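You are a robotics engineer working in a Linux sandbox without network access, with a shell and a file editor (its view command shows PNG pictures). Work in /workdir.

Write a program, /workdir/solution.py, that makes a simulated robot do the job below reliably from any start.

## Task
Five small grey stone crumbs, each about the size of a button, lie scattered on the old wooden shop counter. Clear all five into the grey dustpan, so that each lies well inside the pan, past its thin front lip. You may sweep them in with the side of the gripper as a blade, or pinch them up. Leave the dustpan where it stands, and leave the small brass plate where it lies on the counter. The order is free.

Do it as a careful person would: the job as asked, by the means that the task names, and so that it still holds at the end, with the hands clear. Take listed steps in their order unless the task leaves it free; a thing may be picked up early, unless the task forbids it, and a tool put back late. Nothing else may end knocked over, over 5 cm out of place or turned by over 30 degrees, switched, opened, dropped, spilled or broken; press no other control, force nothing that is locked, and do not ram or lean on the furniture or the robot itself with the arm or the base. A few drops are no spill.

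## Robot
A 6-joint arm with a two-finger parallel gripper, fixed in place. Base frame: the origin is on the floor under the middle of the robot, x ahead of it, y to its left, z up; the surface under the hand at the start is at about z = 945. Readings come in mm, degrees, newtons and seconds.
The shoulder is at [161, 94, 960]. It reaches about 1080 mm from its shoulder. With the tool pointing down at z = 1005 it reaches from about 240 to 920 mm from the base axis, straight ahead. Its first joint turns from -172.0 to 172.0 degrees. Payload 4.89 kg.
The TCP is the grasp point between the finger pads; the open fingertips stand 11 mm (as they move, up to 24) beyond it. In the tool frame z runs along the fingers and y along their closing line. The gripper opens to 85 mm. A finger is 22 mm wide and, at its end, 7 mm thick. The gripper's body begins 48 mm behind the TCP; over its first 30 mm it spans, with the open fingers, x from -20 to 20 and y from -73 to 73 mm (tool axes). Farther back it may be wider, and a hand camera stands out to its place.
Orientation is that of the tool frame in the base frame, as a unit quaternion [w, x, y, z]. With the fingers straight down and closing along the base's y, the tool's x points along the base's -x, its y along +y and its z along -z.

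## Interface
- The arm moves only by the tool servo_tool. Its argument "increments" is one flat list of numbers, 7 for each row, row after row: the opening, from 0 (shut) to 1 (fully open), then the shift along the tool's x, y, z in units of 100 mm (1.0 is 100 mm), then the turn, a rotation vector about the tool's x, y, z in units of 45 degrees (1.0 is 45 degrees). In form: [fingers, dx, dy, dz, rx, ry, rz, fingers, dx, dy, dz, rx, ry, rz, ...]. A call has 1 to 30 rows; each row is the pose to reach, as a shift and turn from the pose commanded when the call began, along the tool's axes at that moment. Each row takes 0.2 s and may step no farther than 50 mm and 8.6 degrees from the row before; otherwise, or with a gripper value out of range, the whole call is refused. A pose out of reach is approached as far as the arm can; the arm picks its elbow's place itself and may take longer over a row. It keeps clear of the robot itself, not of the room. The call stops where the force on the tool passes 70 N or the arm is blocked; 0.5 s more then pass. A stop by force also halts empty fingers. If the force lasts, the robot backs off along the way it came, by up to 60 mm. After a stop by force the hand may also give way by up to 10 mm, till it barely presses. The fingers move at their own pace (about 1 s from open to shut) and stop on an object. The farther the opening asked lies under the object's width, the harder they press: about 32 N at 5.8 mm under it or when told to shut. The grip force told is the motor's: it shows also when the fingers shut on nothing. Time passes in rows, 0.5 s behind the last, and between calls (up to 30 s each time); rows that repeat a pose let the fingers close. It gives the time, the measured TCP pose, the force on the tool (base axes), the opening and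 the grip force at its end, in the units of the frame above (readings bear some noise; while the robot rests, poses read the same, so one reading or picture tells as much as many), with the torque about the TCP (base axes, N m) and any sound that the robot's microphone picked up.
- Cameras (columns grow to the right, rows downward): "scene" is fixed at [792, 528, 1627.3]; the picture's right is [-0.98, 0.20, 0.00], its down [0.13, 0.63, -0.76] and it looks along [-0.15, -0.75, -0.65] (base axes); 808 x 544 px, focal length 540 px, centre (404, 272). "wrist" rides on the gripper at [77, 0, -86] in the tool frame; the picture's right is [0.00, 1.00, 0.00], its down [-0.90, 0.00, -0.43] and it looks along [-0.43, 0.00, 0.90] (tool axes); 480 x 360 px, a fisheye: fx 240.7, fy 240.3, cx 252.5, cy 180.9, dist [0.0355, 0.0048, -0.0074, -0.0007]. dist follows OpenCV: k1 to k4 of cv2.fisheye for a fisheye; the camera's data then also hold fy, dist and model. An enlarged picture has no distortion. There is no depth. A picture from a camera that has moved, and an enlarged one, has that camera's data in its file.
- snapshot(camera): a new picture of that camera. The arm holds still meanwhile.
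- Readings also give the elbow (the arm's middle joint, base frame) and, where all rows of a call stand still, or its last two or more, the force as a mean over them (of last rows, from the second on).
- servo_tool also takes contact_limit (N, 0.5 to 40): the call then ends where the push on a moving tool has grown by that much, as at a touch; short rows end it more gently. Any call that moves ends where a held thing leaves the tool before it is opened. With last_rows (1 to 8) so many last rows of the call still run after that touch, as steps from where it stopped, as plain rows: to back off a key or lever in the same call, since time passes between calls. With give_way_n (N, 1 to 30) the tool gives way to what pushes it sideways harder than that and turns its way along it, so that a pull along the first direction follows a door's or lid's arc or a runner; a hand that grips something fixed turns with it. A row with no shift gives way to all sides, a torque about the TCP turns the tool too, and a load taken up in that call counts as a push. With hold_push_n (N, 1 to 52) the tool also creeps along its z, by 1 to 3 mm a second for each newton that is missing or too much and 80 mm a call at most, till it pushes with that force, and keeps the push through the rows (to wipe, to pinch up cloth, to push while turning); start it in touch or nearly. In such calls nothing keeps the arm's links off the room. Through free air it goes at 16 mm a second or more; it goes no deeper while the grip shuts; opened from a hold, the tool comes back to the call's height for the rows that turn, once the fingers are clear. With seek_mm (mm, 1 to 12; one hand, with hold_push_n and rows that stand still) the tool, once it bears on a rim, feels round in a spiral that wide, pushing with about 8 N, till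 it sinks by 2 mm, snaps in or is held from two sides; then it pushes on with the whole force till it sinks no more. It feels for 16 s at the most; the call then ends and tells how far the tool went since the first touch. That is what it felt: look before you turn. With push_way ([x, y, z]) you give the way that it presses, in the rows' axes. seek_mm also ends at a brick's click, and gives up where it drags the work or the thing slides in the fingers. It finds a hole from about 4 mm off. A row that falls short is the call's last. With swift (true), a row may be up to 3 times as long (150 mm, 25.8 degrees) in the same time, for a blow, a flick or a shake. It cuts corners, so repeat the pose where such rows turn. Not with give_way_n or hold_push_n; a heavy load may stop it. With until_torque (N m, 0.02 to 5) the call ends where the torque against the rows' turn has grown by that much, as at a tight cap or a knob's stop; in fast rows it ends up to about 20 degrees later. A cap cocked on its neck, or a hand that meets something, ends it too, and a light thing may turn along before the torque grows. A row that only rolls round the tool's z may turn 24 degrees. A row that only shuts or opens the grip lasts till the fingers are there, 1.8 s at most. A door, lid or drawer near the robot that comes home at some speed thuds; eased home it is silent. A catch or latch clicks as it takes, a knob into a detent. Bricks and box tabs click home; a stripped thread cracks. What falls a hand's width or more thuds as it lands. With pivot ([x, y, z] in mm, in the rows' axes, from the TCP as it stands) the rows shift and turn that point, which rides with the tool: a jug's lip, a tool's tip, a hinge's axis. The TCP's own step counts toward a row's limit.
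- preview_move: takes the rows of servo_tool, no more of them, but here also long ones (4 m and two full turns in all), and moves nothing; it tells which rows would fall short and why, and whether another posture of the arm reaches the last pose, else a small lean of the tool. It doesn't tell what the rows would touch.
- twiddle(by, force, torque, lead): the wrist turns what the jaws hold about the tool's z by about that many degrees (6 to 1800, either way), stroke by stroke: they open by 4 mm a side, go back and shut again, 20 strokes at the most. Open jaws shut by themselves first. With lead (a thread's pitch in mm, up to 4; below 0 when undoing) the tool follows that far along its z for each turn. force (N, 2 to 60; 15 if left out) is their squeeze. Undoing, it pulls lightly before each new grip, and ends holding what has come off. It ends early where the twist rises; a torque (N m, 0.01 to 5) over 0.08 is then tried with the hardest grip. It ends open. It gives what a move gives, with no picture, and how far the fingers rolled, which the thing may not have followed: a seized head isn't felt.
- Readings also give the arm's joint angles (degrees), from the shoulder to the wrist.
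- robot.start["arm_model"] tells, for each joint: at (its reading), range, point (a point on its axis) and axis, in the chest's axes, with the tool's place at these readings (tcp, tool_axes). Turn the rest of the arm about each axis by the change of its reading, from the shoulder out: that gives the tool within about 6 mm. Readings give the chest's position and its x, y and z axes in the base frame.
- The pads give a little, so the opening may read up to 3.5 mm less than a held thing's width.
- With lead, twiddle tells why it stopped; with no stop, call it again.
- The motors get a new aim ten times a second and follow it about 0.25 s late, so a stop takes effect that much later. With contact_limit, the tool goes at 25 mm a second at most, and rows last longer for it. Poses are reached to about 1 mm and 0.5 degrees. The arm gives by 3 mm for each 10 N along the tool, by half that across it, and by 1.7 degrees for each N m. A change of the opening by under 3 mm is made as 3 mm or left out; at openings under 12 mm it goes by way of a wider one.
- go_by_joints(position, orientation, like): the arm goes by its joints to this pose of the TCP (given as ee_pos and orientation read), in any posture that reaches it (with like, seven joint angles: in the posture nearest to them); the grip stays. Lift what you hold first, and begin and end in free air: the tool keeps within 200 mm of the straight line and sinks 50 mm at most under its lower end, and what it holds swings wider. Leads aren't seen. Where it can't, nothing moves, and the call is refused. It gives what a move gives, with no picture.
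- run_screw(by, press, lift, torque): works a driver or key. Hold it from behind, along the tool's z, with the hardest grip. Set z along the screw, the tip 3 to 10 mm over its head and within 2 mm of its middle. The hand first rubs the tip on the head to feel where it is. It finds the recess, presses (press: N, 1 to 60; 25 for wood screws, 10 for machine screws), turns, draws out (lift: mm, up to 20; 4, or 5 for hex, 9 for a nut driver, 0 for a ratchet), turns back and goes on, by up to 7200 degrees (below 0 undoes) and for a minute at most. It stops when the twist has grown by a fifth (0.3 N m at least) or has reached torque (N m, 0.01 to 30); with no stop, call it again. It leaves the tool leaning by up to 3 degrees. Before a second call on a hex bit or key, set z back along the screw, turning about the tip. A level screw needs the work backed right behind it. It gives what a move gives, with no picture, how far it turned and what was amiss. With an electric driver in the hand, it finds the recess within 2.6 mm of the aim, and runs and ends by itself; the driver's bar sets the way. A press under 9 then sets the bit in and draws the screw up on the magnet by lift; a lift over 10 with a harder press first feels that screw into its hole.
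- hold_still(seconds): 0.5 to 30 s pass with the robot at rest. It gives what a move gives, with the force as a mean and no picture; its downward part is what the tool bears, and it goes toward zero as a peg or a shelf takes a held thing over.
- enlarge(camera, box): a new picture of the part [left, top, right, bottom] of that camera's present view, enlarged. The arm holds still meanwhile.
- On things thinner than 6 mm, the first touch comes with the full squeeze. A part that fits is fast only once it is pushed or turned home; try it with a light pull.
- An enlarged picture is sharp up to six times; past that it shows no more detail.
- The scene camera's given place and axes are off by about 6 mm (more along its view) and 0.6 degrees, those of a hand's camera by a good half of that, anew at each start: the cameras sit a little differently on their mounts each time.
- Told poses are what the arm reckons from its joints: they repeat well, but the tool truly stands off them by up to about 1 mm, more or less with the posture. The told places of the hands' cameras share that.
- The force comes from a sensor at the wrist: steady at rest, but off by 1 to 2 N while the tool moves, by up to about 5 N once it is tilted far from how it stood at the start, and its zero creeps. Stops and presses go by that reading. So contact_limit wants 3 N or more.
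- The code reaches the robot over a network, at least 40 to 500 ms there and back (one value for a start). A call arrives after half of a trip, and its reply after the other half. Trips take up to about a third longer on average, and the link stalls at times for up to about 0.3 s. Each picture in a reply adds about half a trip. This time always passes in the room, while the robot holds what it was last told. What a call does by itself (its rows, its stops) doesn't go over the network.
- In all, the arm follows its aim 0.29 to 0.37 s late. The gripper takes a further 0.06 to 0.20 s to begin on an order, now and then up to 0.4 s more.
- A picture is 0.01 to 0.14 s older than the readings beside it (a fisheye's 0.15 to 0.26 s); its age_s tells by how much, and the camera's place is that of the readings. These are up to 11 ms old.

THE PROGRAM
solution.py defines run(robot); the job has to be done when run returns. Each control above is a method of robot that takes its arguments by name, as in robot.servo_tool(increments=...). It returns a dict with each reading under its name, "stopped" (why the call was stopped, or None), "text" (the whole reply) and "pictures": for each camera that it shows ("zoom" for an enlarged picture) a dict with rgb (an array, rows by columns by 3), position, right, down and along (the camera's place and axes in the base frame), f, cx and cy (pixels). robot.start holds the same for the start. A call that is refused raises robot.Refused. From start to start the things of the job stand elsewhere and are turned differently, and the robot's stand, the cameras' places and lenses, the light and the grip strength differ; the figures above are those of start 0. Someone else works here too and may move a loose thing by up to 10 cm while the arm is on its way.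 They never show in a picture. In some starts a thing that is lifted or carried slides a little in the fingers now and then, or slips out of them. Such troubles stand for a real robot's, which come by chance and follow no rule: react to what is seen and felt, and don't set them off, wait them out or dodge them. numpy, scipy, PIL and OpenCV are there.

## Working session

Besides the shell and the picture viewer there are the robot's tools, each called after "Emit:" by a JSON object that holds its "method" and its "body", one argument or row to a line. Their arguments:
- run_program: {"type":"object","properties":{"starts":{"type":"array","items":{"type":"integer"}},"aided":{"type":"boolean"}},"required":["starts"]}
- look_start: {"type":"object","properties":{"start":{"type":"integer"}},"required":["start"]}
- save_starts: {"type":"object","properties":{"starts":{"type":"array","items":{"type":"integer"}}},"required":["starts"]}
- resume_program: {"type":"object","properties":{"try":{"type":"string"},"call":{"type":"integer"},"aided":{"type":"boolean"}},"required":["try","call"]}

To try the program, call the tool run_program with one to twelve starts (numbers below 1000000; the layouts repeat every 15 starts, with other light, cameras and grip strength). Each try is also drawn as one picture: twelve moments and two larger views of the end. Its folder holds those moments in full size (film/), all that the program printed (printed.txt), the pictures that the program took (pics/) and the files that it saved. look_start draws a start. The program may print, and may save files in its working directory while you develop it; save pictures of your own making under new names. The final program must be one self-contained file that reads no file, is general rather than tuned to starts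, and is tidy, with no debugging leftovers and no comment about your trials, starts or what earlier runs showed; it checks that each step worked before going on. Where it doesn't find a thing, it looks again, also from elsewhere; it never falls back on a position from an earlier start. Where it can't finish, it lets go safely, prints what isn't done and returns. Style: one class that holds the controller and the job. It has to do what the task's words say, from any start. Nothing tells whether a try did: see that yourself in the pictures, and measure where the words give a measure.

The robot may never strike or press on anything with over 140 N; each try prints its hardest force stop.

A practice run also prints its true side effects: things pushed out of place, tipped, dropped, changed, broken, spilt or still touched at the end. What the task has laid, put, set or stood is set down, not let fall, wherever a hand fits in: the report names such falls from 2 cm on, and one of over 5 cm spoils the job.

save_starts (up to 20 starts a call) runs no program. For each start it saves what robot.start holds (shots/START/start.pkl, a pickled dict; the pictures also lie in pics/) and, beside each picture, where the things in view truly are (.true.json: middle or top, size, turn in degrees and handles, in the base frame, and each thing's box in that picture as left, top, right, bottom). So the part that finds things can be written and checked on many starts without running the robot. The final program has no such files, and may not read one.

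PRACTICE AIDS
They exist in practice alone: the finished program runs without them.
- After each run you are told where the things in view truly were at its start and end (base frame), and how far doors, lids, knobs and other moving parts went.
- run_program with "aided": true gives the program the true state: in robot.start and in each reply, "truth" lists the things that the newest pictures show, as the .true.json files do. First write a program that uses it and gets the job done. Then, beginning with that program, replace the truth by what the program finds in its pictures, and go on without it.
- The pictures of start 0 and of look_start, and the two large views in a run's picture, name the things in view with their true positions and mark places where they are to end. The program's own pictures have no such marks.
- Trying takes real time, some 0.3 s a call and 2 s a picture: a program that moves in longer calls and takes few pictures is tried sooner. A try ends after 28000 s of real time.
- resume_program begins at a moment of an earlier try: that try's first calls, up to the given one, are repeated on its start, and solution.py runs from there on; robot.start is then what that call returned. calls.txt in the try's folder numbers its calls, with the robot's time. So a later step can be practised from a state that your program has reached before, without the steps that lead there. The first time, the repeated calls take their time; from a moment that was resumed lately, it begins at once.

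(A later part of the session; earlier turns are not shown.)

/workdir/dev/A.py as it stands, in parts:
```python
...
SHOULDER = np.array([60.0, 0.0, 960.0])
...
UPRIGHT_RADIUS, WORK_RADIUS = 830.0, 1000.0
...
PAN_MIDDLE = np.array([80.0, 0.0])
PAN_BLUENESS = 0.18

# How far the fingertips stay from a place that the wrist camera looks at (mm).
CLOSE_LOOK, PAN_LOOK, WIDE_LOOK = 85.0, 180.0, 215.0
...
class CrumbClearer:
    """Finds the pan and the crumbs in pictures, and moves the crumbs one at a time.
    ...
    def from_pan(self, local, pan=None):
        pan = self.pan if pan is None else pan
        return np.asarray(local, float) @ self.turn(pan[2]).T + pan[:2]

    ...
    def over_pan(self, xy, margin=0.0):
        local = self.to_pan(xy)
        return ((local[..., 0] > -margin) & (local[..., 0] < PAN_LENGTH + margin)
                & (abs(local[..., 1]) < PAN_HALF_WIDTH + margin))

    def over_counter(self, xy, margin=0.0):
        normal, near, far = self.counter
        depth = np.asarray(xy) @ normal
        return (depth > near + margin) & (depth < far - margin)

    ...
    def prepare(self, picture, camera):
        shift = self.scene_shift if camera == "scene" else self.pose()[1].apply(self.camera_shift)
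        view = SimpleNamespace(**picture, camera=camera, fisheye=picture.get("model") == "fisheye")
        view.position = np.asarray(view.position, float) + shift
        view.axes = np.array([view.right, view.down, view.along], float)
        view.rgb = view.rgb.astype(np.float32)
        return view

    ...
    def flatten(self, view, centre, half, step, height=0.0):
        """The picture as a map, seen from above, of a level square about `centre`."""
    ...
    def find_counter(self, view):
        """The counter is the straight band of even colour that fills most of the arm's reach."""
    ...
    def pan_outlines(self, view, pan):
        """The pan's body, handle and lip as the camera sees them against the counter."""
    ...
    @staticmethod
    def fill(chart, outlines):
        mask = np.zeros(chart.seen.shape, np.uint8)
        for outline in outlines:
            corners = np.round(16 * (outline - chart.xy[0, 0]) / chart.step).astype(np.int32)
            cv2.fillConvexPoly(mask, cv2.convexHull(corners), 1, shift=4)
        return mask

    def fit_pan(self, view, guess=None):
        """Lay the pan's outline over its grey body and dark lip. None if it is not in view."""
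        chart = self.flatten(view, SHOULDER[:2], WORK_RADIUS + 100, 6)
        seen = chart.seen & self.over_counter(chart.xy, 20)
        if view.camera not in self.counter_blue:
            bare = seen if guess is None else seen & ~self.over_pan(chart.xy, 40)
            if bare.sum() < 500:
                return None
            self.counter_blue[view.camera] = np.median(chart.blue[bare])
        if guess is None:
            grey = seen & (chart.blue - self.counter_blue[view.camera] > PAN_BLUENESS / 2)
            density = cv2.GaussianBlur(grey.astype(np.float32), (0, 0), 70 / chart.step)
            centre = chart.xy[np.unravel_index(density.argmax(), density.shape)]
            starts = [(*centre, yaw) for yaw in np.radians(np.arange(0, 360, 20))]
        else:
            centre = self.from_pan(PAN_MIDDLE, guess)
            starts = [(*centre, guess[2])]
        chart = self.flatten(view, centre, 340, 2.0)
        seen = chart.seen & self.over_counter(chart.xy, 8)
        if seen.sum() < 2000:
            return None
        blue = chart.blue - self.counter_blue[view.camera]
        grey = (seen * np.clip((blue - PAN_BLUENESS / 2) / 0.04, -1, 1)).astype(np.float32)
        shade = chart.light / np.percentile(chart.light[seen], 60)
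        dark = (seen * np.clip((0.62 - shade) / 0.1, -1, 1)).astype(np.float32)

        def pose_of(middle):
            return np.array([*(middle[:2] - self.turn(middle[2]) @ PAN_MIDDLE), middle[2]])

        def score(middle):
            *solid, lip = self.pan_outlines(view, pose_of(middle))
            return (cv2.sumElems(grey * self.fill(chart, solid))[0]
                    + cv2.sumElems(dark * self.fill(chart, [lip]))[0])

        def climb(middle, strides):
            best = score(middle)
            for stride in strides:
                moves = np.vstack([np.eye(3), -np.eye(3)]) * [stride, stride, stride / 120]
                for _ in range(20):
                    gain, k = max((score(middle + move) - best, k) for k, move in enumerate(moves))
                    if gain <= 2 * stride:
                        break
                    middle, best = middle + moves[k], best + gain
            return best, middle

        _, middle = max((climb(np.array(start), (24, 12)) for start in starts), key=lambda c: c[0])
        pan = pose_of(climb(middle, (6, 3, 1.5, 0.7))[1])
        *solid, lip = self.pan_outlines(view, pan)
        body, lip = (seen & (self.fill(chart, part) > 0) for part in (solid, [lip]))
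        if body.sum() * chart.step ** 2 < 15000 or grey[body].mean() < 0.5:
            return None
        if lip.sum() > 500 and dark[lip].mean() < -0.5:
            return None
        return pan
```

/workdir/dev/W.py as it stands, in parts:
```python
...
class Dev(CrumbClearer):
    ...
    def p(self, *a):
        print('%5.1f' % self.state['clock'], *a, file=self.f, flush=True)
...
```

```bash
cd /workdir; sed -n 420,630p dev/B.py; cat dev/W.py; cat dev/t1.py dev/common.py; ls shots | tr '\n' ' '; ls runs/021_start130/pics | head -20
```

```text
        helps = push is not None and self.awkwardness(push.goal) < self.awkwardness(crumb.xy)
        return push if helps else None

    def plan_set_down(self):
        """A free spot deep in the pan, where the hand fits and need hardly lean."""
        opening = self.state["width"] + OPENING_SPARE
        spots = []
        for x, y, twist in product(range(50, 115, 10), range(-75, 76, 15), np.radians([0, 45, -45])):
            xy = self.from_pan([x, y])
            yaw = self.bearing(xy) + twist
            room = min([np.linalg.norm(crumb.xy - xy) for crumb in self.inside + self.loose] + [50])
            spots.append(SimpleNamespace(xy=xy, yaw=yaw, cost=0.15 * x + 0.03 * abs(y)
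                                         + 3 * abs(twist) - 2 * room))
        best = None
        for spot in sorted(spots, key=lambda spot: spot.cost):
            if best is not None and spot.cost > best.cost:
                break
            spot.lean = self.lean_for(spot.xy, spot.yaw, [(35, 0), (0, CLOSE_LOOK)])
            if spot.lean is not None and self.hand_fits(
                    self.posture(spot.xy, PAN_FLOOR - 2, spot.yaw, spot.lean), opening + 6):
                spot.cost += 30 * spot.lean
                if best is None or spot.cost < best.cost:
                    best = spot
        return best

    def carry_height(self, first, last):
        """How high the fingertips have to be on the straight way between two places."""
        way = np.linspace(first, last, 3 + int(np.linalg.norm(last - first) / 20))[1:]
        over_crumbs = CRUMB_HEIGHT + PAN_FLOOR * self.over_pan(way, 20).any()
        return max(over_crumbs, self.wall_height(way, 30).max()) + CARRY_CLEARANCE

    def plan_route(self, spot):
        """Postures to the spot by a low way: round the handle and the walls, in by the front."""
        here = self.present_posture()
        stops = [SimpleNamespace(xy=self.fingertips()[0], yaw=here[3], lean=here[4]), spot]
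        for xy in self.from_pan(list(product((-172, -45, 165, 195, 250), (-165, -75, 0, 75, 165)))):
            lean = self.lean_for(xy, self.bearing(xy), [(40, 0)], most=28)
            if lean is not None and self.over_counter(xy, 35) and self.hand_fits(
                    self.posture(xy, 25, self.bearing(xy), lean), self.state["width"]):
                stops.append(SimpleNamespace(xy=xy, yaw=self.bearing(xy), lean=lean))
        heights = np.array([[self.carry_height(a.xy, b.xy) for b in stops] for a in stops])
        lengths = np.array([[np.linalg.norm(a.xy - b.xy) for b in stops] for a in stops])
        climbs = heights - CRUMB_HEIGHT - CARRY_CLEARANCE - PAN_FLOOR
        costs = 30 + lengths + 2 * np.maximum(climbs, 0) ** 2 + [300 * stop.lean for stop in stops]
        _, before = shortest_path(costs, indices=0, return_predecessors=True)
        route, last = [], 1
        while last != 0:
            first = before[last]
            route[:0] = [self.posture(stop.xy, heights[first, last], stop.yaw, stop.lean)
                         for stop in (stops[first], stops[last])]
            last = first
        return route

    # ---------------------------------------------------------------- the job

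    def feel_down(self, place):
        """Lower the fingertips onto the surface. False if they meet something higher."""
        if not self.move(self.posture(place.xy, place.floor + CRUMB_HEIGHT + 3, place.yaw, place.lean)):
            return False
        self.move(self.posture(place.xy, place.floor - 5, place.yaw, place.lean), contact_limit=3)
        return self.fingertips()[1] < place.floor + 4.5

    def push(self, crumb):
        """Push an awkwardly placed crumb, with the fingers as a fork. Its new place, or None."""
        if self.over_pan(crumb.xy) or not self.awkwardness(crumb.xy):
            return None
        self.look_around(crumb.xy)
        self.forget(crumb.xy, 15)
        push = self.plan_push(crumb)
        if push is None:
            return None
        self.opening = FORK_OPENING
        if self.move(self.posture(push.xy, 0, push.yaw, push.lean, CLOSE_LOOK)) and self.feel_down(push):
            height = self.fingertips()[1] + 2
            self.rise(2.0)
            self.move(self.posture(push.last, height, push.yaw, push.lean), contact_limit=10)
        travelled = self.fingertips()[0] - push.xy
        self.withdraw()
        return crumb.xy + travelled

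    def aim(self, crumb, turn):
        """Turn the hand over the crumb for a pinch and check the aim by a new look."""
        wish = crumb.axis + turn
        grasp = self.plan_grasp(crumb, self.bearing(crumb.xy) + np.radians(np.arange(-90, 90, 5)), wish)
        if grasp is None:
            return None
        self.opening = grasp.opening
        if not self.move(self.posture(grasp.xy, 0, grasp.yaw, grasp.lean, CLOSE_LOOK)):
            return None
        again = self.close_look(crumb.xy)
        if again is None or np.linalg.norm(again.xy - crumb.xy) > 12:
            return None
        grasp = self.plan_grasp(again, [grasp.yaw], wish) or grasp
        self.opening = grasp.opening
        return grasp

    def squeeze(self, grasp, firm):
        """Close step by step till the crumb is seated, then ease off. False if nothing is felt."""
        if grasp.floor:    # fingers that press on the pan would drag it as they shut
            self.rise(max(1.5, grasp.floor - self.fingertips()[1]))
        self.gripping, felt = True, False
        self.set_opening(grasp.opening - OPENING_SPARE - 3)
        while self.state["gripper_force"] < GRIP_FIRM and self.opening > 6:
            felt |= self.state["gripper_force"] > GRIP_LIGHT
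            self.set_opening(min(self.opening, self.state["width"]) - 3.2)
        if not self.holding():
            return felt
        width, under = self.state["width"], 0.6
        for _ in range(0 if firm else 6):
            self.set_opening(width + 3.5)    # the jaws make no small changes
            self.set_opening(width - under)
            force = self.state["gripper_force"]
            if GRIP_LIGHT < force < GRIP_FIRM:
                break
            under += 0.3 if force <= GRIP_LIGHT else -0.4
        return True

    def let_go(self):
        """Set down what the hand holds right where it is, open the fingers and draw back."""
        if self.holding():
            self.rise(-self.fingertips()[1] - 3, contact_limit=3)
            self.rise(1.5)
        if self.gripping:
            self.gripping = False
            self.set_opening(self.state["width"] + OPENING_SPARE)
        self.withdraw()

    def pick_up(self, xy):
        """Try pinch after pinch on the crumb near `xy`. False if it is not there or none holds."""
        blanks = 0
        for attempt in range(MAX_ATTEMPTS):
            crumb = self.close_look(xy) if self.hover(xy, CLOSE_LOOK) else None
            if crumb is None or blanks == 3:
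                break
            xy = crumb.xy
            if self.pan_seems_moved() if attempt == 0 else attempt % 6 == 5 and self.over_pan(xy, 40):
                self.check_pan()
                continue
            if attempt % 2 == 0 and (attempt > 0 or self.radius(xy) > UPRIGHT_RADIUS):
                pushed_to = self.push(crumb)
                if pushed_to is not None:
                    xy = pushed_to
                    continue
            if attempt < 2 and not self.calibrated and not self.awkwardness(xy):
                self.calibrate_wrist_camera(xy)
            turn, firm = PINCHES[self.pinches % len(PINCHES)]
            self.pinches += 1
            grasp = self.aim(crumb, np.radians(turn))
            if grasp is not None and self.feel_down(grasp):
                blanks = 0 if self.squeeze(grasp, firm) else blanks + 1
                if self.holding() and self.rise(CRUMB_HEIGHT + 4, step=8):
                    return True
            self.let_go()
        self.bare.append(xy)
        self.look_around(xy)
        return False

    def carry(self):
        """Carry the held crumb low over the counter to a free spot in the pan."""
        spot = self.plan_set_down()
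        for posture in [] if spot is None else self.plan_route(spot):
            far_enough = np.linalg.norm(posture[:3] - self.pose()[0]) > 2.5
            if far_enough and not self.move(posture, step=30):
                break

    def deliver(self):
        """Take the held crumb to the pan, and see where it has ended up."""
        self.carry()
        place = self.fingertips()[0]
        self.let_go()
        self.bare = [xy for xy in self.bare if np.linalg.norm(xy - place) > 150]
        if self.over_pan(place, 60):
            self.arrivals += 1
            self.check_pan()
        if not self.is_inside(place):
            self.look_around(place)

    def clear_crumbs(self):
        searches, visits = self.searches(), 0
        while min(len(self.inside), self.arrivals) < CRUMBS and visits < MAX_VISITS:
            if self.loose:
                before = len(self.inside)
                visits += 1
                if self.pick_up(self.loose.pop().xy):
                    self.deliver()
                if len(self.inside) > before:
                    searches, self.pinches = self.searches(), 0
            elif not next(searches, False):
                break

    def run(self):
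        try:
            if self.take_stock():
                self.clear_crumbs()
            else:
                print("Not done: the dustpan was not found.")
        except self.robot.Refused as refusal:
            print(f"The robot refused a call: {refusal}")
        self.let_go()
        if len(self.inside) < CRUMBS:
            print(f"Not done: {CRUMBS - len(self.inside)} of the crumbs are not in the pan.")
        else:
            print("All five crumbs lie inside the dustpan.")


def run(robot):
    CrumbClearer(robot).run()


# ---- dev wrapper
INJECT = False
class Dev(CrumbClearer):
    def __init__(self, robot):
        self.f = open('log.txt', 'w'); self.truth = robot.start.get('truth'); self.npic = 0
        self.all_truth = {}; self.tr = []; self.injected = set(); self.data = []
        self.upd(self.truth)
        class R:
            Refused = robot.Refused; start = robot.start
            def servo_tool(_, **k): return robot.servo_tool(**k)
            def snapshot(_, **k):
                r = robot.snapshot(**k); self.upd(r.get('truth')); self.npic += 1; return r
            def enlarge(_, **k):
                r = robot.enlarge(**k); self.upd(r.get('truth')); self.npic += 1; self.lastpic = r['pictures']['zoom']; return r
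        super().__init__(R())
        self.rng = np.random.default_rng(int(abs(self.home[0] * 100 + self.home[1] * 7)))
    def upd(self, tr):
        self.now = tr or []
        for t in tr or []: self.all_truth[(t['name'], tuple(t['size']))] = t
    def p(self, *a):
        print('%5.1f' % self.state['clock'], *a, file=self.f, flush=True)
    def near(self, xy):
        L = [t for t in self.all_truth.values() if 'lump' in t['name']]
        return min(L, key=lambda t: np.linalg.norm(xy - t['centre'][:2])) if L else None
    def err(self, xy):
        t = self.near(xy)
        return '' if t is None else 'e%s' % np.round(xy - t['centre'][:2]).astype(int)
    def cs(self, cr):
        return ' '.join('(%d,%d p%d %dx%d %s)' % (*c.xy, c.peak, c.length, c.width, self.err(c.xy)) for c in cr)
    def move(self, posture, **k):
        held = self.holding(); ok = super().move(posture, **k); s = self.state
        if not ok or k.get('contact_limit') or held:
            self.p('   move', np.round(posture[:3]), np.degrees(posture[3:]).round(), 'ok' if ok else 'NO', 'tip h %.1f' % self.fingertips()[1], 'w', s['width'], 'g', s['gripper_force'], 'F', s['force'], (s['stopped'] or '')[11:90].replace('the force on the tool','F'), 'str %.0f' % self.stretch(posture))
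        return ok
    def set_opening(self, o):
        super().set_opening(o); s = self.state
        self.tr.append('%.1f>%.1f/%.1f' % (o, s['width'], s['gripper_force']))
    def scan_scene(self):
        n = self.npic; super().scan_scene(); self.p('SCAN', self.npic - n, self.cs(self.loose))
    def crumbs_about(self, xy, half):
        r = super().crumbs_about(xy, half); self.p('  see', half, xy.round(), 'pic', self.npic, self.cs(r))
        if self.truth and self.over_pan(xy, 60):
            import pickle
            st = {k: v for k, v in self.state.items() if k not in ('pictures', 'truth', 'text')}
            pickle.dump(dict(pic=self.lastpic, state=st, truth=self.now, xy=xy, half=half, me={k: getattr(self, k) for k in ('pan', 'counter', 'counter_blue', 'camera_shift', 'opening', 'gripping')}), open('look%03d.pkl' % self.npic, 'wb'))
        return r
    def look_in_pan(self):
        r = super().look_in_pan()
        e = ''
        for t in self.all_truth.values():
            if t['name'] == 'dustpan': e = np.round([*(self.from_pan([42, 0]) - t['centre'][:2]), (np.degrees(self.pan[2]) - t['yaw'] + 180) % 360 - 180], 1)
        self.p('PAN', r, self.pan.round(2), e, 'lean %.0f' % np.degrees(self.present_posture()[4]), 'inside', [self.to_pan(c.xy).round().astype(int).tolist() for c in self.inside]); return r
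    def calibrate_wrist_camera(self, xy):
        super().calibrate_wrist_camera(xy); self.p('CAL', self.calibrated, self.camera_shift.round(1), 'scene', self.scene_shift.round())
    def pick_up(self, xy):
        self.p('FETCH', xy.round(), 'r %.0f' % self.radius(xy), 'pan', self.to_pan(xy).round()); r = super().pick_up(xy); self.p('PICKED' if r else 'NOPICK'); return r
    def aim(self, crumb, turn):
        g = super().aim(crumb, turn); t = self.near(crumb.xy)
        if g is None: self.p(' NOAIM', self.plan_grasp(crumb, self.bearing(crumb.xy) + np.radians(np.arange(-90, 90, 5)), 0) is None)
        else: self.p(' pinch', g.xy.round(), 'k', int(t['size'][0]) if t else int(crumb.length), 'turn %.0f real %.0f twist %.0f lean %.0f floor %.0f open %.0f cost %.0f' % (np.degrees(turn), ((np.degrees(g.yaw) - (t['yaw'] if t else np.degrees(crumb.axis))) + 90) % 180 - 90, np.degrees(g.yaw - self.bearing(g.xy)), np.degrees(g.lean), g.floor, g.opening, g.cost), 'tilt', t['tilt'] if t else '')
        return g
    def squeeze(self, g, firm):
        self.tr = []; r = super().squeeze(g, firm); self.p('  squeeze', 'M' if firm else 'L', r, *self.tr, 'h %.1f' % self.fingertips()[1]); return r
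    def push(self, crumb):
        r = super().push(crumb)
        if r is not None: self.p(' PUSH', crumb.xy.round(), r.round(), 'r %.0f>%.0f' % (self.radius(crumb.xy), self.radius(r)))
        return r
    def pan_seems_moved(self):
        p = self.fit_pan(self.look('scene'), self.pan)
        self.p('  follow', None if p is None else (p - self.pan).round(2))
        return p is not None and np.linalg.norm(p[:2] - self.pan[:2]) > 25
    def plan_route(self, spot):
        r = super().plan_route(spot)
        self.p('  route', [(*self.to_pan(p[:2]).round().astype(int).tolist(), int(p[2] - 969)) for p in r[1::2]], 'lean %.0f' % np.degrees(spot.lean)); return r
    def carry(self):
        if INJECT and len(self.injected) < 2 * (len(self.inside) + 1) and len(self.inside) < 4:
            self.injected.add(len(self.injected))
            for _ in range(200):
                side = self.rng.choice([-1, 1]); kind = self.rng.integers(4)
                loc = [(self.rng.uniform(140, 232), self.rng.uniform(-100, 100)), (self.rng.uniform(195, 228), self.rng.uniform(-100, 100)), (self.rng.uniform(150, 225), side * self.rng.uniform(100, 140)), (self.rng.uniform(140, 200), side * self.rng.uniform(105, 140))][kind]
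                xy = self.from_pan(loc); lean = self.lean_for(xy, self.bearing(xy), [(45, 0)], most=9)
                if lean is not None: break
            spot = SimpleNamespace(xy=xy, yaw=self.bearing(xy), lean=lean)
            if lean is not None and all(self.move(p, step=30) for p in self.plan_route(spot)):
                self.move(self.posture(xy, max(self.wall_height(xy, 25), 8) + 4, spot.yaw, lean))
                self.gripping = False; self.set_opening(self.state['width'] + 8); self.p('INJECT', np.round(loc)); return
            if lean is not None: self.p(' LOST'); return
        super().carry()
        if not self.holding(): self.p(' LOST', self.to_pan(self.fingertips()[0]).round())
    def run(self):
        super().run(); self.p('END inside', len(self.inside), 'pics', self.npic)

def run(robot):
    Dev(robot).run()
import sys,time; sys.path.insert(0,'dev')
from common import *
from types import SimpleNamespace
import importlib
S=importlib.import_module(sys.argv[1])
rows=[];ims=[]
for s in sorted(int(d.split('/')[1]) for d in glob.glob('shots/*')):
    st=pickle.load(open(f'shots/{s}/start.pkl','rb'))
    th=json.load(open(f'shots/{s}/pics/000_scene.true.json'))['things']
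    pan=[t for t in th if t['name']=='dustpan'][0]
    j=S.CrumbClearer(SimpleNamespace(start=st)); v=j.prepare(st['pictures']['scene'],'scene')
    t0=time.time(); ok=j.find_counter(v); t1=time.time(); p=j.fit_pan(v); t2=time.time()
    n,a,b=j.counter
    L=np.array([t['centre'][:2] for t in th if 'lump' in t['name']])@n
    e='None' if p is None else np.round([*(j.from_pan([42,0],p)-pan['centre'][:2]),(np.degrees(p[2])-pan['yaw']+180)%360-180]).astype(int)
    rows.append('%3d %d ang %5.1f %4d w %4d lump %3d %3d pan %s'%(s,ok,np.degrees(np.arctan2(n[1],n[0])),a,b-a,L.min()-a,b-L.max(),e))
rows=[r.ljust(58) for r in rows]
for i in range(0,len(rows),2): print(*rows[i:i+2])
print(t1-t0,t2-t1)
import pickle,glob,numpy as np,cv2,json
def logs(pats=('runs/004*','runs/007*')):
    for p in pats:
        for d in sorted(glob.glob(p)):
            yield d.split('/')[-1], pickle.load(open(d+'/log.pkl','rb'))
def project(pic,P):
    d=np.asarray(P,float)-pic['position']
    x,y,z=d@pic['right'],d@pic['down'],d@pic['along']
    if pic.get('model')=='fisheye':
        r=np.hypot(x,y)+1e-9; t=np.arctan2(r,z); k=pic['dist']
        s=t*(1+k[0]*t**2+k[1]*t**4+k[2]*t**6+k[3]*t**8)/r
        return np.stack([pic['cx']+pic['f']*x*s,pic['cy']+pic['fy']*y*s],-1)
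    z=np.maximum(z,1e-3)
    return np.stack([pic['cx']+pic['f']*x/z,pic['cy']+pic['f']*y/z],-1)
def rect(pic,c,half,res,z,yaw=0):
    g=np.arange(-half,half,res); X,Y=np.meshgrid(g,g)
    ca,sa=np.cos(yaw),np.sin(yaw)
    P=np.stack([c[0]+ca*X-sa*Y,c[1]+sa*X+ca*Y,X*0+z],-1)
    uv=project(pic,P).astype(np.float32)-0.5
    return cv2.remap(pic['rgb'],uv[...,0],uv[...,1],cv2.INTER_LINEAR)
def grid(ims,n):
    ims=list(ims)
    while len(ims)%n: ims.append(ims[0]*0)
    return np.vstack([np.hstack(ims[i:i+n]) for i in range(0,len(ims),n)])
def nearest(tr,ee):
    L=[t for t in tr if 'lump' in t['name']]
    return min(L,key=lambda t:np.hypot(t['centre'][0]-ee[0],t['centre'][1]-ee[1]))
0 1 10 11 12 13 14 15 16 17 18 19 2 20 21 22 23 24 25 26 27 28 29 3 30 31 32 33 34 35 36 37 38 39 4 5 6 7 8 9 000_scene.json
000_scene.png
000_wrist.json
000_wrist.png
001_scene.json
001_scene.png
002_zoom.json
002_zoom.png
003_zoom.json
003_zoom.png
004_zoom.json
004_zoom.png
005_zoom.json
005_zoom.png
006_zoom.json
006_zoom.png
007_zoom.json
007_zoom.png
008_zoom.json
008_zoom.png
```

Emit:
{"method": "save_starts", "body": {
  "starts": [130,40,55,70,85,100,115,41,42,43,44,45,46,47,48,49,50,51,52,53]
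}}

```text
shots/130: start.pkl, pics/000_scene.true.json, pics/000_wrist.true.json
shots/40: start.pkl, pics/000_scene.true.json, pics/000_wrist.true.json
shots/55: start.pkl, pics/000_scene.true.json, pics/000_wrist.true.json
shots/70: start.pkl, pics/000_scene.true.json, pics/000_wrist.true.json
shots/85: start.pkl, pics/000_scene.true.json, pics/000_wrist.true.json
shots/100: start.pkl, pics/000_scene.true.json, pics/000_wrist.true.json
shots/115: start.pkl, pics/000_scene.true.json, pics/000_wrist.true.json
shots/41: start.pkl, pics/000_scene.true.json, pics/000_wrist.true.json
shots/42: start.pkl, pics/000_scene.true.json, pics/000_wrist.true.json
shots/43: start.pkl, pics/000_scene.true.json, pics/000_wrist.true.json
shots/44: start.pkl, pics/000_scene.true.json, pics/000_wrist.true.json
shots/45: start.pkl, pics/000_scene.true.json, pics/000_wrist.true.json
shots/46: start.pkl, pics/000_scene.true.json, pics/000_wrist.true.json
shots/47: start.pkl, pics/000_scene.true.json, pics/000_wrist.true.json
shots/48: start.pkl, pics/000_scene.true.json, pics/000_wrist.true.json
shots/49: start.pkl, pics/000_scene.true.json, pics/000_wrist.true.json
shots/50: start.pkl, pics/000_scene.true.json, pics/000_wrist.true.json
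shots/51: start.pkl, pics/000_scene.true.json, pics/000_wrist.true.json
shots/52: start.pkl, pics/000_scene.true.json, pics/000_wrist.true.json
shots/53: start.pkl, pics/000_scene.true.json, pics/000_wrist.true.json
```

View /workdir/runs/021_start130/pics/001_scene.png

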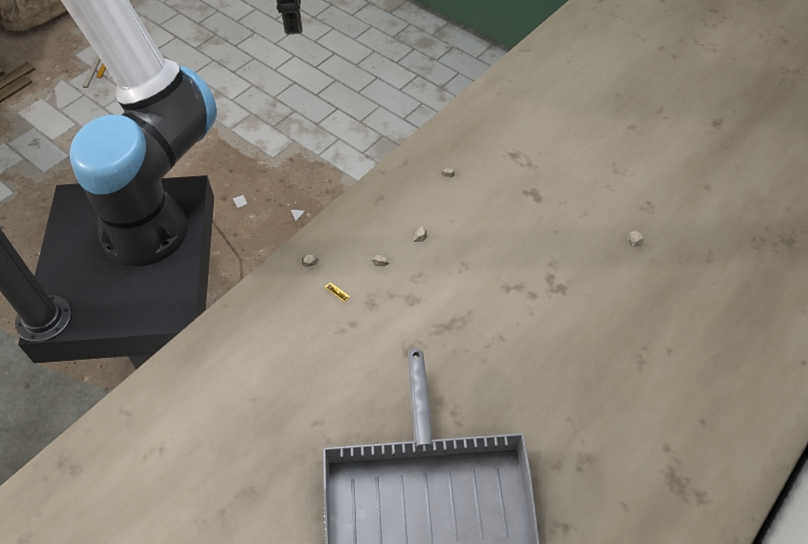

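```bash
cd /workdir; cat dev/A.py dev/B.py > dev/cur.py; python3 dev/t1.py cur; head -30 runs/021_start130/log.txt | cut -c1-220; ls runs/021_start130/pics | grep wrist.png | head
```

```text
  0 1 ang -45.0  340 w  755 lump 148 361 pan [3 0 0]         1 1 ang -45.5  340 w  750 lump  72 201 pan [3 6 0]      
  2 1 ang -44.5  345 w  720 lump  80 255 pan [-22  -2   0]   3 1 ang -46.0  340 w  650 lump  99 300 pan [-1  3 -1]   
  4 1 ang -44.5  335 w  755 lump 142 330 pan [ 4 13  1]      5 1 ang -44.0  405 w  750 lump 144 291 pan [ 11 -11   0]
  6 1 ang -45.5  300 w  745 lump  58 403 pan [-4 -5 -1]      7 1 ang -44.0  290 w  740 lump  85 181 pan [-6  6  2]   
  8 1 ang -44.5  350 w  760 lump 138 291 pan [-19 -33   0]   9 1 ang -45.0  335 w  760 lump  77 328 pan [ -6 -11  -1]
 10 1 ang -45.0  350 w  765 lump  50 361 pan [ -3 -23   1]  11 1 ang -45.0  340 w  745 lump  96 418 pan [2 6 0]      
 12 1 ang -44.5  355 w  740 lump  43 455 pan [ 9 -1  0]     13 1 ang -45.5  275 w  740 lump  86 289 pan [-26   4   0]
 14 1 ang -45.0  285 w  735 lump  78 325 pan [-5  9 -1]     15 1 ang -45.5  335 w  750 lump 147 355 pan [-6 -1  0]   
 16 1 ang -45.0  340 w  755 lump  77 203 pan [ 2 -4  0]     17 1 ang -44.5  345 w  760 lump  80 295 pan [ -6 -15   1]
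 18 1 ang -44.5  350 w  745 lump 100 396 pan [4 0 0]        19 1 ang -44.0  350 w  745 lump 134 332 pan [ 5 -4  2]   
 20 1 ang -45.0  385 w  750 lump 164 273 pan [ 2 11  0]     21 1 ang -45.0  285 w  755 lump  77 394 pan [-12  -5   0]
 22 1 ang -45.5  285 w  745 lump  88 192 pan [-13  -3  -1]  23 1 ang -45.5  340 w  750 lump 140 278 pan [2 4 0]      
 24 1 ang -44.0  355 w  740 lump  61 323 pan [13  1  1]     25 1 ang -45.5  345 w  750 lump  54 346 pan [-5 -3  0]   
 26 1 ang -45.5  355 w  770 lump  74 462 pan [ 17 -24  -1]  27 1 ang -45.5  335 w  740 lump  55 442 pan [ 5 23  0]   
 28 1 ang -45.0  285 w  740 lump  78 297 pan [-10   7   0]  29 1 ang -45.0  300 w  740 lump  63 345 pan [ 7 -1  0]   
 30 1 ang -44.5  355 w  740 lump 139 357 pan [7 3 1]        31 1 ang -44.5  350 w  755 lump  71 210 pan [ -9 -23   1]
 32 1 ang -45.5  340 w  750 lump  78 287 pan [-7 -2  0]     33 1 ang -44.0  345 w  765 lump 109 408 pan [  4 -16   0]
 34 1 ang -45.0  345 w  750 lump 126 339 pan [ 1 -7  1]     35 1 ang -44.5  370 w  765 lump 179 272 pan [-28 -10   1]
 36 1 ang -45.0  295 w  755 lump  67 404 pan [ 3 -6  0]     37 1 ang -45.5  300 w  740 lump  73 202 pan [ -9 -14  -1]
 38 1 ang -44.0  340 w  755 lump 151 274 pan [-7 -5  2]     39 1 ang -45.5  350 w  745 lump  60 330 pan [ 1 -6  0]   
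 40 1 ang -45.0  340 w  750 lump  60 336 pan [2 2 1]        41 1 ang -45.0  345 w  765 lump  91 443 pan [ -2 -16   0]
 42 1 ang -45.0  340 w  735 lump  54 439 pan [1 9 0]        43 1 ang -45.0  290 w  730 lump  73 292 pan [-18  -3   0]
 44 1 ang -45.5  280 w  745 lump  81 333 pan [-5  6 -1]     45 1 ang -45.5  350 w  760 lump 132 380 pan [  4 -16   0]
 46 1 ang -45.0  330 w  760 lump  87 198 pan [ -8 -10   0]  47 1 ang -45.0  330 w  755 lump  92 278 pan [-9 -3  0]   
 48 1 ang -44.5  355 w  750 lump  95 406 pan [ -9 -25   0]  49 1 ang -45.0  355 w  735 lump 116 334 pan [12  3  0]   
 50 1 ang -45.0  395 w  750 lump 154 283 pan [11 10  1]     51 1 ang -45.0  275 w  760 lump  87 389 pan [0 6 1]      
 52 1 ang -45.0  285 w  755 lump  89 198 pan [-3 -8 -1]     53 1 ang -44.5  350 w  745 lump 138 277 pan [ 8 -1  1]   
 55 1 ang -45.0  340 w  765 lump  60 351 pan [-13 -24   0]  70 1 ang -45.0  345 w  750 lump  55 341 pan [9 3 1]      
 85 1 ang -45.0  345 w  740 lump  55 331 pan [5 9 1]       100 1 ang -45.5  330 w  740 lump  69 321 pan [-9 17  1]   
115 1 ang -46.0  345 w  750 lump  53 350 pan [ 9  1 -1]    130 1 ang -45.0  355 w  745 lump  45 346 pan [   2 -119 -180]
0.4040403366088867 0.19402241706848145
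  0.0 SCAN 21 (864,-213 p44 34x26 ) (370,-212 p52 25x23 ) (596,-55 p65 25x20 ) (474,-222 p67 29x22 ) (538,-178 p72 34x22 ) (217,-289 p99 26x8 )
 16.9   see 180 [ 508. -615.] pic 24 (482,-510 p33 29x16 ) (461,-512 p33 25x13 ) (443,-513 p33 21x10 ) (543,-509 p33 29x20 ) (561,-511 p33 23x15 ) (697,-541 p18 32x23 ) (405,-779 p15 27x16 ) (438,-790 p12 16x11 )
 16.9 PAN True [ 512.22 -720.74    1.65]  lean 15 inside []
 16.9 FETCH [ 216. -289.] r 329 pan [454. 260.]
 20.8   see 95 [ 216. -289.] pic 25 
 22.9   see 150 [ 216. -289.] pic 26 (123,-425 p12 38x15 ) (408,-315 p14 39x21 )
 22.9 NOPICK
 22.9 FETCH [ 537. -179.] r 510 pan [538. -68.]
 26.2   see 95 [ 537. -179.] pic 27 (471,-206 p33 28x20 ) (533,-164 p47 30x22 )
 26.2   follow [-6.53 -0.26 -0.08]
 28.3   see 95 [ 534. -165.] pic 29 (471,-206 p31 28x21 ) (534,-164 p44 30x23 )
 31.8   see 95 [ 534. -165.] pic 30 (535,-160 p39 30x21 ) (474,-199 p45 27x13 )
 37.6   see 95 [ 534. -165.] pic 31 (474,-210 p24 28x21 ) (536,-168 p45 32x21 )
 37.6 CAL True [-3.4  1.8  0. ] scene [-1.  0.  0.]
 39.7   see 95 [ 534. -165.] pic 32 (475,-206 p31 29x21 ) (537,-164 p47 32x20 )
 39.7  pinch [ 538. -165.] k 30 turn 0 real -0 twist 70 lean 0 floor 0 open 35 cost 0 tilt 
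 43.4    move [ 538. -165.  964.] [51.  0.] NO tip h -0.6 w 33.7 g 0.0 F [0.0, -0.4, 2.0] row 1: F changed by as much as was asked; the commanded pos str 461
 64.2   squeeze L True 17.7>18.9/24.4 22.4>22.6/0.0 18.3>18.5/0.0 22.4>22.6/0.1 18.0>18.5/0.0 22.4>22.6/0.1 17.7>18.1/1.3 22.4>22.9/0.0 17.4>18.1/0.8 22.4>22.9/0.1 17.1>17.8/2.7 h 2.7
 65.7    move [ 537. -165.  988.] [51. -0.] NO tip h 16.7 w 16.6 g 0.1 F [0.0, 0.0, 0.2]  str 474
 71.7   see 95 [ 534. -165.] pic 33 (475,-206 p30 28x21 ) (537,-164 p46 31x23 )
 74.1   see 95 [ 538. -164.] pic 34 (475,-206 p34 27x21 ) (537,-163 p29 32x24 )
 74.1  pinch [ 537. -163.] k 31 turn -42 real -42 twist 30 lean 0 floor 0 open 41 cost 0 tilt 
 77.8    move [ 537. -163.  964.] [11.  0.] NO tip h -1.4 w 41.4 g 0.1 F [-0.6, 0.2, 0.9] row 1: F changed by as much as was asked; the commanded pos str 459
 95.2   squeeze L True 23.7>24.8/2.5 20.5>24.1/18.2 27.6>27.8/0.2 23.5>24.1/1.4 27.6>27.8/0.1 23.2>23.7/1.5 27.6>27.4/0.0 22.9>24.1/1.9 27.6>27.8/0.1 22.6>23.7/2.9 h 0.8
 96.8    move [ 538. -163.  986.] [11.  0.] NO tip h 14.3 w 22.9 g 0.0 F [-0.4, -1.1, -0.2]  str 471
101.8   see 95 [ 538. -164.] pic 35 (475,-206 p29 28x20 ) (537,-164 p44 31x22 )
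105.1   see 95 [ 538. -164.] pic 36 (537,-164 p41 31x22 ) (473,-202 p44 25x13 )
105.1  pinch [ 537. -165.] k 31 turn 55 real 53 twist -60 lean 0 floor 0 open 42 cost 1 tilt 
108.8    move [ 537. -165.  964.] [-79.   0.] NO tip h -0.3 w 32.6 g 0.4 F [-0.8, -0.3, 2.1] row 1: F changed by as much as was asked; the commanded pos str 460
121.6   squeeze L True 24.6>25.5/2.0 21.4>21.8/1.0 18.2>20.7/20.5 24.2>24.4/0.0 20.1>21.1/1.6 24.2>24.1/0.1 19.8>21.1/2.8 h 0.5
000_wrist.png
027_wrist.png
119_wrist.png
122_wrist.png
125_wrist.png
128_wrist.png
148_wrist.png
152_wrist.png
155_wrist.png
158_wrist.png
```

```bash
cd /workdir; cat > dev/m2.py <<'E'
import cv2,glob,numpy as np,sys
ims=[]
for d in sorted(glob.glob('runs/021_*')):
    f=sorted(glob.glob(d+'/pics/*_wrist.png'))
    if len(f)>1:
        im=cv2.imread(f[1]); cv2.putText(im,d[-8:],(5,20),0,0.7,(0,0,255),2); ims.append(im)
while len(ims)%3: ims.append(ims[0]*0)
cv2.imwrite('dev/o.png',np.vstack([np.hstack(ims[i:i+3]) for i in range(0,len(ims),3)]))
E
python3 dev/m2.py; ls runs | tr '\n' ' '; cat runs/021_start130/pics/027_wrist.json; ls runs/021_start130
```

```text
002_start0 003_start0 004_start1 004_start7 005_start3 006_start14 006_start3 007_start10 007_start11 007_start12 007_start13 007_start14 007_start15 007_start2 007_start4 007_start5 007_start6 007_start8 007_start9 009_start0 009_start2 009_start7 010_start0 010_start2 011_start0 011_start2 012_start2 013_start12 013_start13 013_start14 013_start3 013_start5 013_start6 013_start8 013_start9 014_start12 014_start2 014_start4 014_start5 014_start9 015_start0 015_start12 015_start13 015_start2 015_start5 015_start8 016_start0 016_start13 016_start2 016_start5 017_start12 017_start14 017_start3 017_start4 017_start6 017_start8 018_start12 019_start12 020_start12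 020_start13 020_start14 020_start2 020_start3 020_start4 020_start6 020_start8 021_start121 021_start127 021_start129 021_start130 021_start131 021_start138 021_start143 021_start144 {"position": [420.0, -494.7, 1208.4], "right": [0.8074, 0.5899, 0.002], "down": [0.448, -0.6156, 0.6483], "along": [0.3837, -0.5227, -0.7614], "f": 240.7, "cx": 252.5, "cy": 180.9, "fy": 240.3, "dist": [0.0355, 0.0048, -0.0074, -0.0007], "model": "fisheye", "age_s": 0.238}calls.txt
film
film.png
log.txt
pics
printed.txt
solution.py
```

View /workdir/dev/o.png

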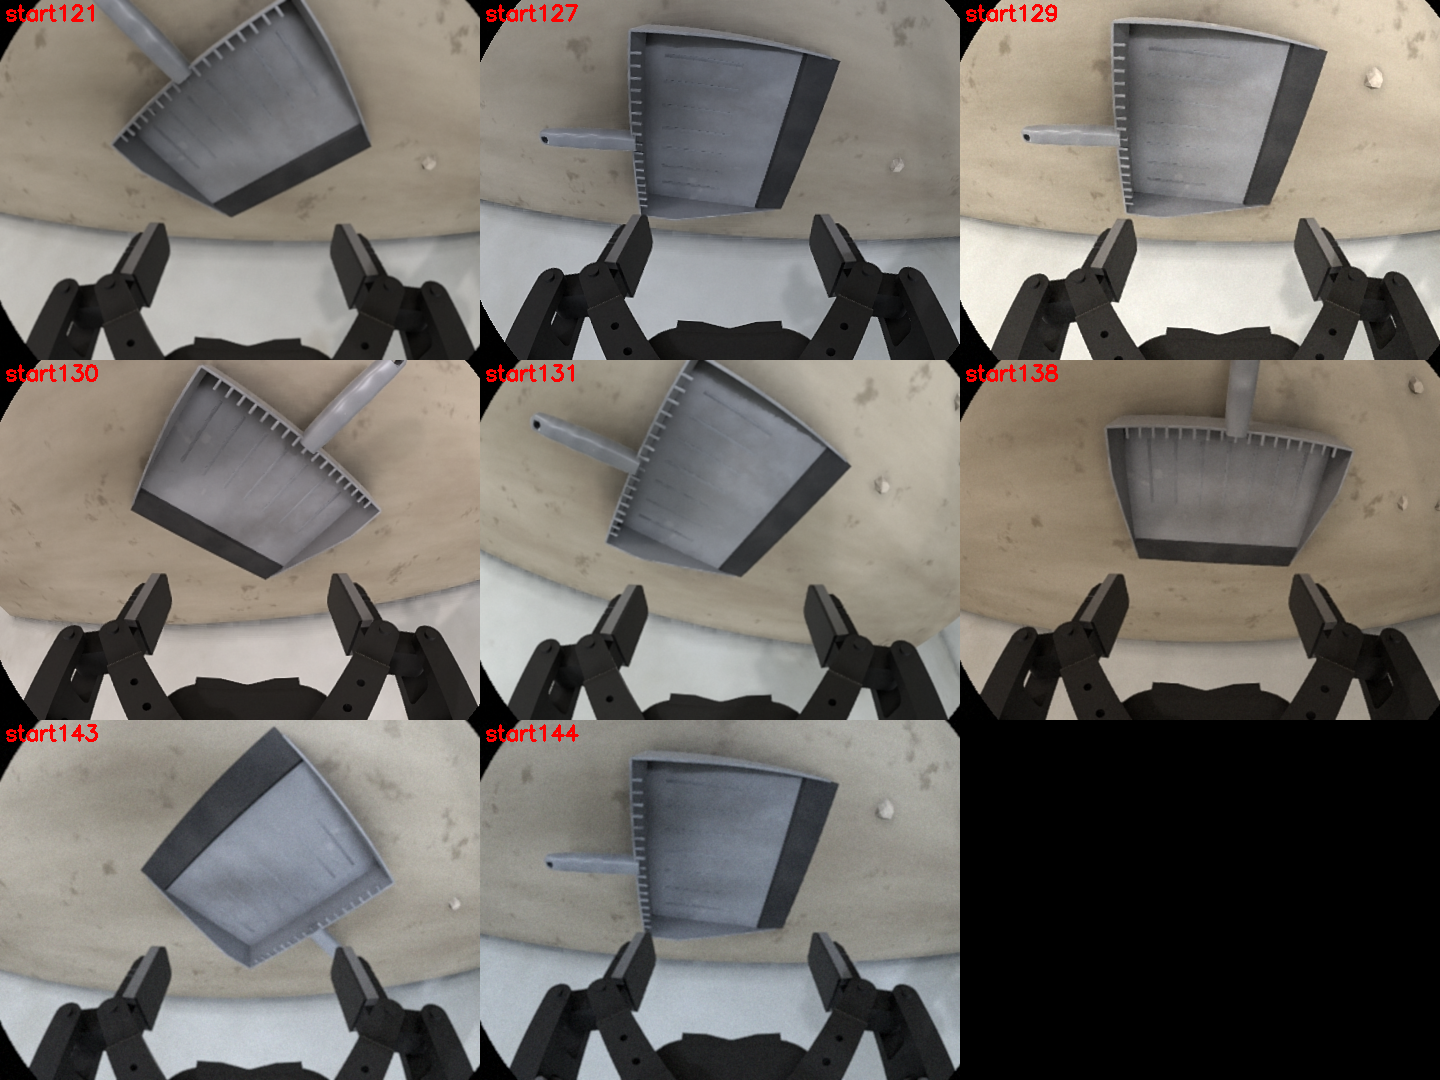

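```bash
cd /workdir; cp dev/A.py dev/A_v2.py; cp dev/B.py dev/B_v2.py
python3 - <<'E'
s=open('dev/A.py').read()
i=s.index('    def fit_pan(')
new='''    def fit_pan(self, view, guess=None):
        """Lay the pan's outline over its grey body and handle and its dark lip, turned every way.

        Gives its x, y and yaw, or None if the picture does not show it.
        """
        chart = self.flatten(view, SHOULDER[:2], WORK_RADIUS + 100, 6)
        seen = chart.seen & self.over_counter(chart.xy, 20)
        if view.camera not in self.counter_blue:
            bare = seen if guess is None else seen & ~self.over_pan(chart.xy, 40)
            if bare.sum() < 500:
                return None
            self.counter_blue[view.camera] = np.median(chart.blue[bare])
        if guess is None:
            grey = seen & (chart.blue - self.counter_blue[view.camera] > PAN_BLUENESS / 2)
            density = cv2.GaussianBlur(grey.astype(np.float32), (0, 0), 70 / chart.step)
            centre, first_yaw = chart.xy[np.unravel_index(density.argmax(), density.shape)], 0.0
        else:
            centre, first_yaw = self.from_pan(PAN_MIDDLE, guess), guess[2]
        chart = self.flatten(view, centre, 340, 2.0)
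        seen = chart.seen & self.over_counter(chart.xy, 8)
        if seen.sum() < 2000:
            return None
        blue = chart.blue - self.counter_blue[view.camera]
        grey = (seen * np.clip((blue - PAN_BLUENESS / 2) / 0.04, -1, 1)).astype(np.float32)
        shade = chart.light / np.percentile(chart.light[seen], 60)
        dark = (seen * np.clip((0.62 - shade) / 0.1, -1, 1)).astype(np.float32)

        def pose_of(middle):
            return np.array([*(middle[:2] - self.turn(middle[2]) @ PAN_MIDDLE), middle[2]])

        def score(middle):
            body, handle, lip = (self.fill(chart, part) for part in self.pan_outlines(view, pose_of(middle)))
            return cv2.sumElems(grey * (body + HANDLE_WEIGHT * (handle > body)) + dark * lip)[0]

        def climb(middle, strides):
            best = score(middle)
            for stride in strides:
                moves = np.vstack([np.eye(3), -np.eye(3)]) * [stride, stride, stride / 120]
                for _ in range(20):
                    gain, k = max((score(middle + move) - best, k) for k, move in enumerate(moves))
                    if gain <= 2 * stride:
                        break
                    middle, best = middle + moves[k], best + gain
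            return best, middle

        fits = [climb(np.array([*centre, first_yaw + turn]), (24, 12, 6))
                for turn in np.radians(np.arange(0, 360, 30))]
        pan = pose_of(climb(max(fits, key=lambda fit: fit[0])[1], (6, 3, 1.5, 0.7))[1])
        body, handle, lip = (seen & (self.fill(chart, part) > 0) for part in self.pan_outlines(view, pan))
        self.dbg = fits, body.sum() * 4, grey[body].mean(), (handle & ~body).sum() * 4, grey[handle & ~body].mean(), lip.sum() * 4, dark[lip].mean()
        return pan
'''
s=s[:i]+new
s=s.replace('''    def fill(chart, outlines):
        mask = np.zeros(chart.seen.shape, np.uint8)
        for outline in outlines:
            corners = np.round(16 * (outline - chart.xy[0, 0]) / chart.step).astype(np.int32)
            cv2.fillConvexPoly(mask, cv2.convexHull(corners), 1, shift=4)
        return mask
''','''    def fill(chart, outline):
        corners = np.round(16 * (outline - chart.xy[0, 0]) / chart.step).astype(np.int32)
        return cv2.fillConvexPoly(np.zeros_like(chart.light), cv2.convexHull(corners), 1, shift=4)
''')
s=s.replace("PAN_BLUENESS = 0.18\n","PAN_BLUENESS = 0.18\nHANDLE_WEIGHT = np.float32(3)    # it is small, but tells the back from the front\n")
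open('dev/A.py','w').write(s)
E
cat > dev/t7.py <<'E'
import sys,time,warnings; sys.path.insert(0,'dev'); warnings.simplefilter('ignore')
from common import *
from types import SimpleNamespace
import cur as S
R=[]
for s in sorted(int(d.split('/')[1]) for d in glob.glob('shots/*')):
    st=pickle.load(open(f'shots/{s}/start.pkl','rb'))
    th=json.load(open(f'shots/{s}/pics/000_scene.true.json'))['things']
    pan=[t for t in th if t['name']=='dustpan'][0]
    j=S.CrumbClearer(SimpleNamespace(start=st)); v=j.prepare(st['pictures']['scene'],'scene')
    ok=j.find_counter(v); t1=time.time(); p=j.fit_pan(v); t2=time.time()
    if p is None: print(s,None); continue
    e=np.round([*(j.from_pan([42,0],p)-pan['centre'][:2]),(np.degrees(p[2])-pan['yaw']+180)%360-180]).astype(int)
    fits,*d=j.dbg
    best=max(f[0] for f in fits); other=max([f[0] for f in fits if np.cos(f[1][2]-p[2])<0.8]+[0])
    R.append((s%15,'%3d %-14s marg %5d/%5d body %5d %.2f handle %4d %5.2f lip %5d %5.2f'%(s,e,best-other,best,*d)))
for r in sorted(R): print(r[1])
print(t2-t1)
E
cat dev/A.py dev/B.py > dev/cur.py; python3 dev/t7.py
```

```text
  0 [3 0 0]        marg  4073/15880 body 59600 0.87 handle 4604  0.24 lip  9904  0.90
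 15 [-5 -1 -1]     marg  4596/16224 body 58784 0.90 handle 4532  0.29 lip  9964  0.93
 30 [8 3 1]        marg  6309/15893 body 57624 0.88 handle 5196  0.32 lip 10472  0.91
 45 [  5 -16  -1]  marg  6047/17170 body 58308 0.93 handle 4852  0.37 lip 10068  0.92
  1 [4 6 0]        marg  6664/16406 body 55544 0.93 handle 4408  0.34 lip 10652  0.95
 16 [ 3 -3  0]     marg  6647/19543 body 64588 0.96 handle 8432  0.27 lip 10916  0.94
 31 [ -8 -22   0]  marg  7735/19435 body 60984 0.98 handle 6500  0.40 lip 10968  0.95
 46 [ -8 -10   0]  marg  6668/19302 body 64668 0.94 handle 8628  0.23 lip 10944  0.95
  2 [-24  -2   0]  marg  6289/16168 body 61604 0.85 handle 7352  0.18 lip 10696  0.84
 17 [ -6 -14   1]  marg  6798/18240 body 60844 0.96 handle 5404  0.30 lip 11128  0.89
 32 [-7 -2  0]     marg  6763/19029 body 64712 0.95 handle 5976  0.23 lip 11444  0.94
 47 [-9 -3  0]     marg  7753/21294 body 69172 0.99 handle 4332  0.56 lip 12004  0.93
  3 [1 3 0]        marg  1736/12309 body 41864 0.98 handle 6028  0.30 lip  3456  0.96
 18 [5 2 0]        marg  6645/17809 body 60112 0.94 handle 5268  0.32 lip 11160  0.96
 33 [  4 -16   0]  marg  3308/11352 body 39348 0.94 handle 3200  0.29 lip  7160  0.90
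 48 [ -9 -25   0]  marg  4971/17444 body 60980 0.92 handle 5840  0.27 lip 10104  0.97
  4 [ 3 12  1]     marg  6551/18289 body 59440 0.97 handle 5116  0.37 lip 11076  0.96
 19 [ 4 -3  2]     marg  4735/15808 body 62364 0.81 handle 5800  0.26 lip 10024  0.86
 34 [ 1 -5  1]     marg  5664/17436 body 64360 0.87 handle 7992  0.25 lip 10464  0.85
 49 [11  5  0]     marg  6029/16922 body 60084 0.90 handle 6400  0.29 lip 10636  0.85
  5 [ 11 -11   0]  marg  5679/21402 body 78204 0.93 handle 6632  0.13 lip 12292  0.84
 20 [ 2 11  0]     marg  7436/15055 body 54664 0.88 handle 3356  0.43 lip 10320  0.94
 35 [-28  -9   1]  marg  5080/22003 body 77852 0.96 handle 6396  0.15 lip 12400  0.94
 50 [11  9  1]     marg  7270/14493 body 54600 0.84 handle 3172  0.49 lip 10212  0.91
  6 [-5 -5 -1]     marg  6385/15135 body 55848 0.87 handle 3844  0.31 lip 10340  0.93
 21 [-12  -5  -1]  marg  4892/14739 body 56484 0.88 handle 3032  0.20 lip  9508  0.87
 36 [ 3 -7  0]     marg  5733/14924 body 55648 0.90 handle 2724  0.27 lip  9384  0.89
 51 [-2  6  0]     marg  4944/15023 body 59376 0.86 handle 3536  0.25 lip  9400  0.75
  7 [-6  6  1]     marg  8226/16464 body 54540 0.95 handle 3612  0.47 lip 10172  0.95
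 22 [-13  -2  -1]  marg  6162/22609 body 77764 0.96 handle 7472  0.21 lip 11916  0.92
 37 [ -9 -13   0]  marg  7704/14718 body 54812 0.85 handle 3524  0.36 lip 10204  0.94
 52 [-4 -7 -1]     marg  6990/22283 body 75160 0.99 handle 7860  0.26 lip 11756  0.92
  8 [-19 -32   0]  marg  7407/19357 body 61968 0.96 handle 7048  0.42 lip 10484  0.92
 23 [1 4 0]        marg  7212/14958 body 55620 0.86 handle 4028  0.39 lip 10380  0.87
 38 [-7 -5  1]     marg  8133/19582 body 64244 0.98 handle 5356  0.35 lip 11424  0.95
 53 [8 0 1]        marg  7255/18029 body 59848 0.95 handle 6392  0.34 lip 10680  0.94
  9 [ -6 -12  -1]  marg  7053/22641 body 73140 1.00 handle 7156  0.34 lip 11812  0.98
 24 [12  1  0]     marg  6480/21218 body 71592 0.98 handle 6728  0.27 lip 11748  0.90
 39 [ 1 -4  0]     marg  8216/14838 body 54768 0.84 handle 2948  0.48 lip 10184  0.90
 10 [ -1 -23   1]  marg  3849/16143 body 59932 0.89 handle 3340  0.30 lip  9464  0.90
 25 [-5 -3 -1]     marg  4846/14949 body 58924 0.82 handle 5344  0.15 lip 10380  0.89
 40 [1 1 1]        marg  8397/18530 body 60236 0.96 handle 5408  0.41 lip 11252  0.97
 55 [-13 -24   0]  marg  4686/15914 body 57132 0.94 handle 2484  0.37 lip  9284  0.90
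 70 [8 3 1]        marg  8865/18559 body 58092 0.98 handle 5836  0.42 lip 10756  0.94
 85 [6 8 1]        marg  5840/14190 body 55184 0.88 handle 2416  0.11 lip  9296  0.82
100 [-9 16  1]     marg  6094/15492 body 56996 0.87 handle 4352  0.25 lip 10272  0.91
115 [ 8  0 -1]     marg  6712/15207 body 54724 0.94 handle 2704  0.32 lip  9744  0.84
130 [ 2 -9  1]     marg   671/ 9627 body 32820 1.00 handle 4032  0.51 lip     0   nan
 11 [2 5 0]        marg  5568/19461 body 64964 0.98 handle 5220  0.33 lip 11652  0.94
 26 [ 17 -22   0]  marg  8087/20126 body 65120 0.98 handle 6272  0.35 lip 11348  0.97
 41 [ -3 -14  -1]  marg  7632/21725 body 70496 0.99 handle 7136  0.33 lip 11692  0.94
 12 [ 8 -1  0]     marg  6014/15804 body 60396 0.86 handle 4648  0.28 lip  9800  0.85
 27 [ 4 24  0]     marg  6820/15327 body 58372 0.83 handle 5284  0.28 lip 10384  0.82
 42 [-1  9  1]     marg  6168/15879 body 60056 0.86 handle 5304  0.32 lip 10144  0.77
 13 [-25   5   0]  marg  5909/20859 body 69072 0.98 handle 5680  0.36 lip 11952  0.90
 28 [-9  9 -1]     marg  7419/13713 body 55180 0.79 handle 3264  0.37 lip 10076  0.86
 43 [-18  -1   0]  marg  6945/14799 body 56024 0.85 handle 3984  0.29 lip 10128  0.82
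 14 [-4 10 -1]     marg  7392/19097 body 65664 0.96 handle 6360  0.22 lip 11324  0.90
 29 [7 2 0]        marg  5675/19175 body 64248 0.95 handle 8516  0.27 lip 10868  0.93
 44 [-3  8  0]     marg  5829/18465 body 64848 0.94 handle 6852  0.21 lip 11260  0.89
0.21468663215637207
```

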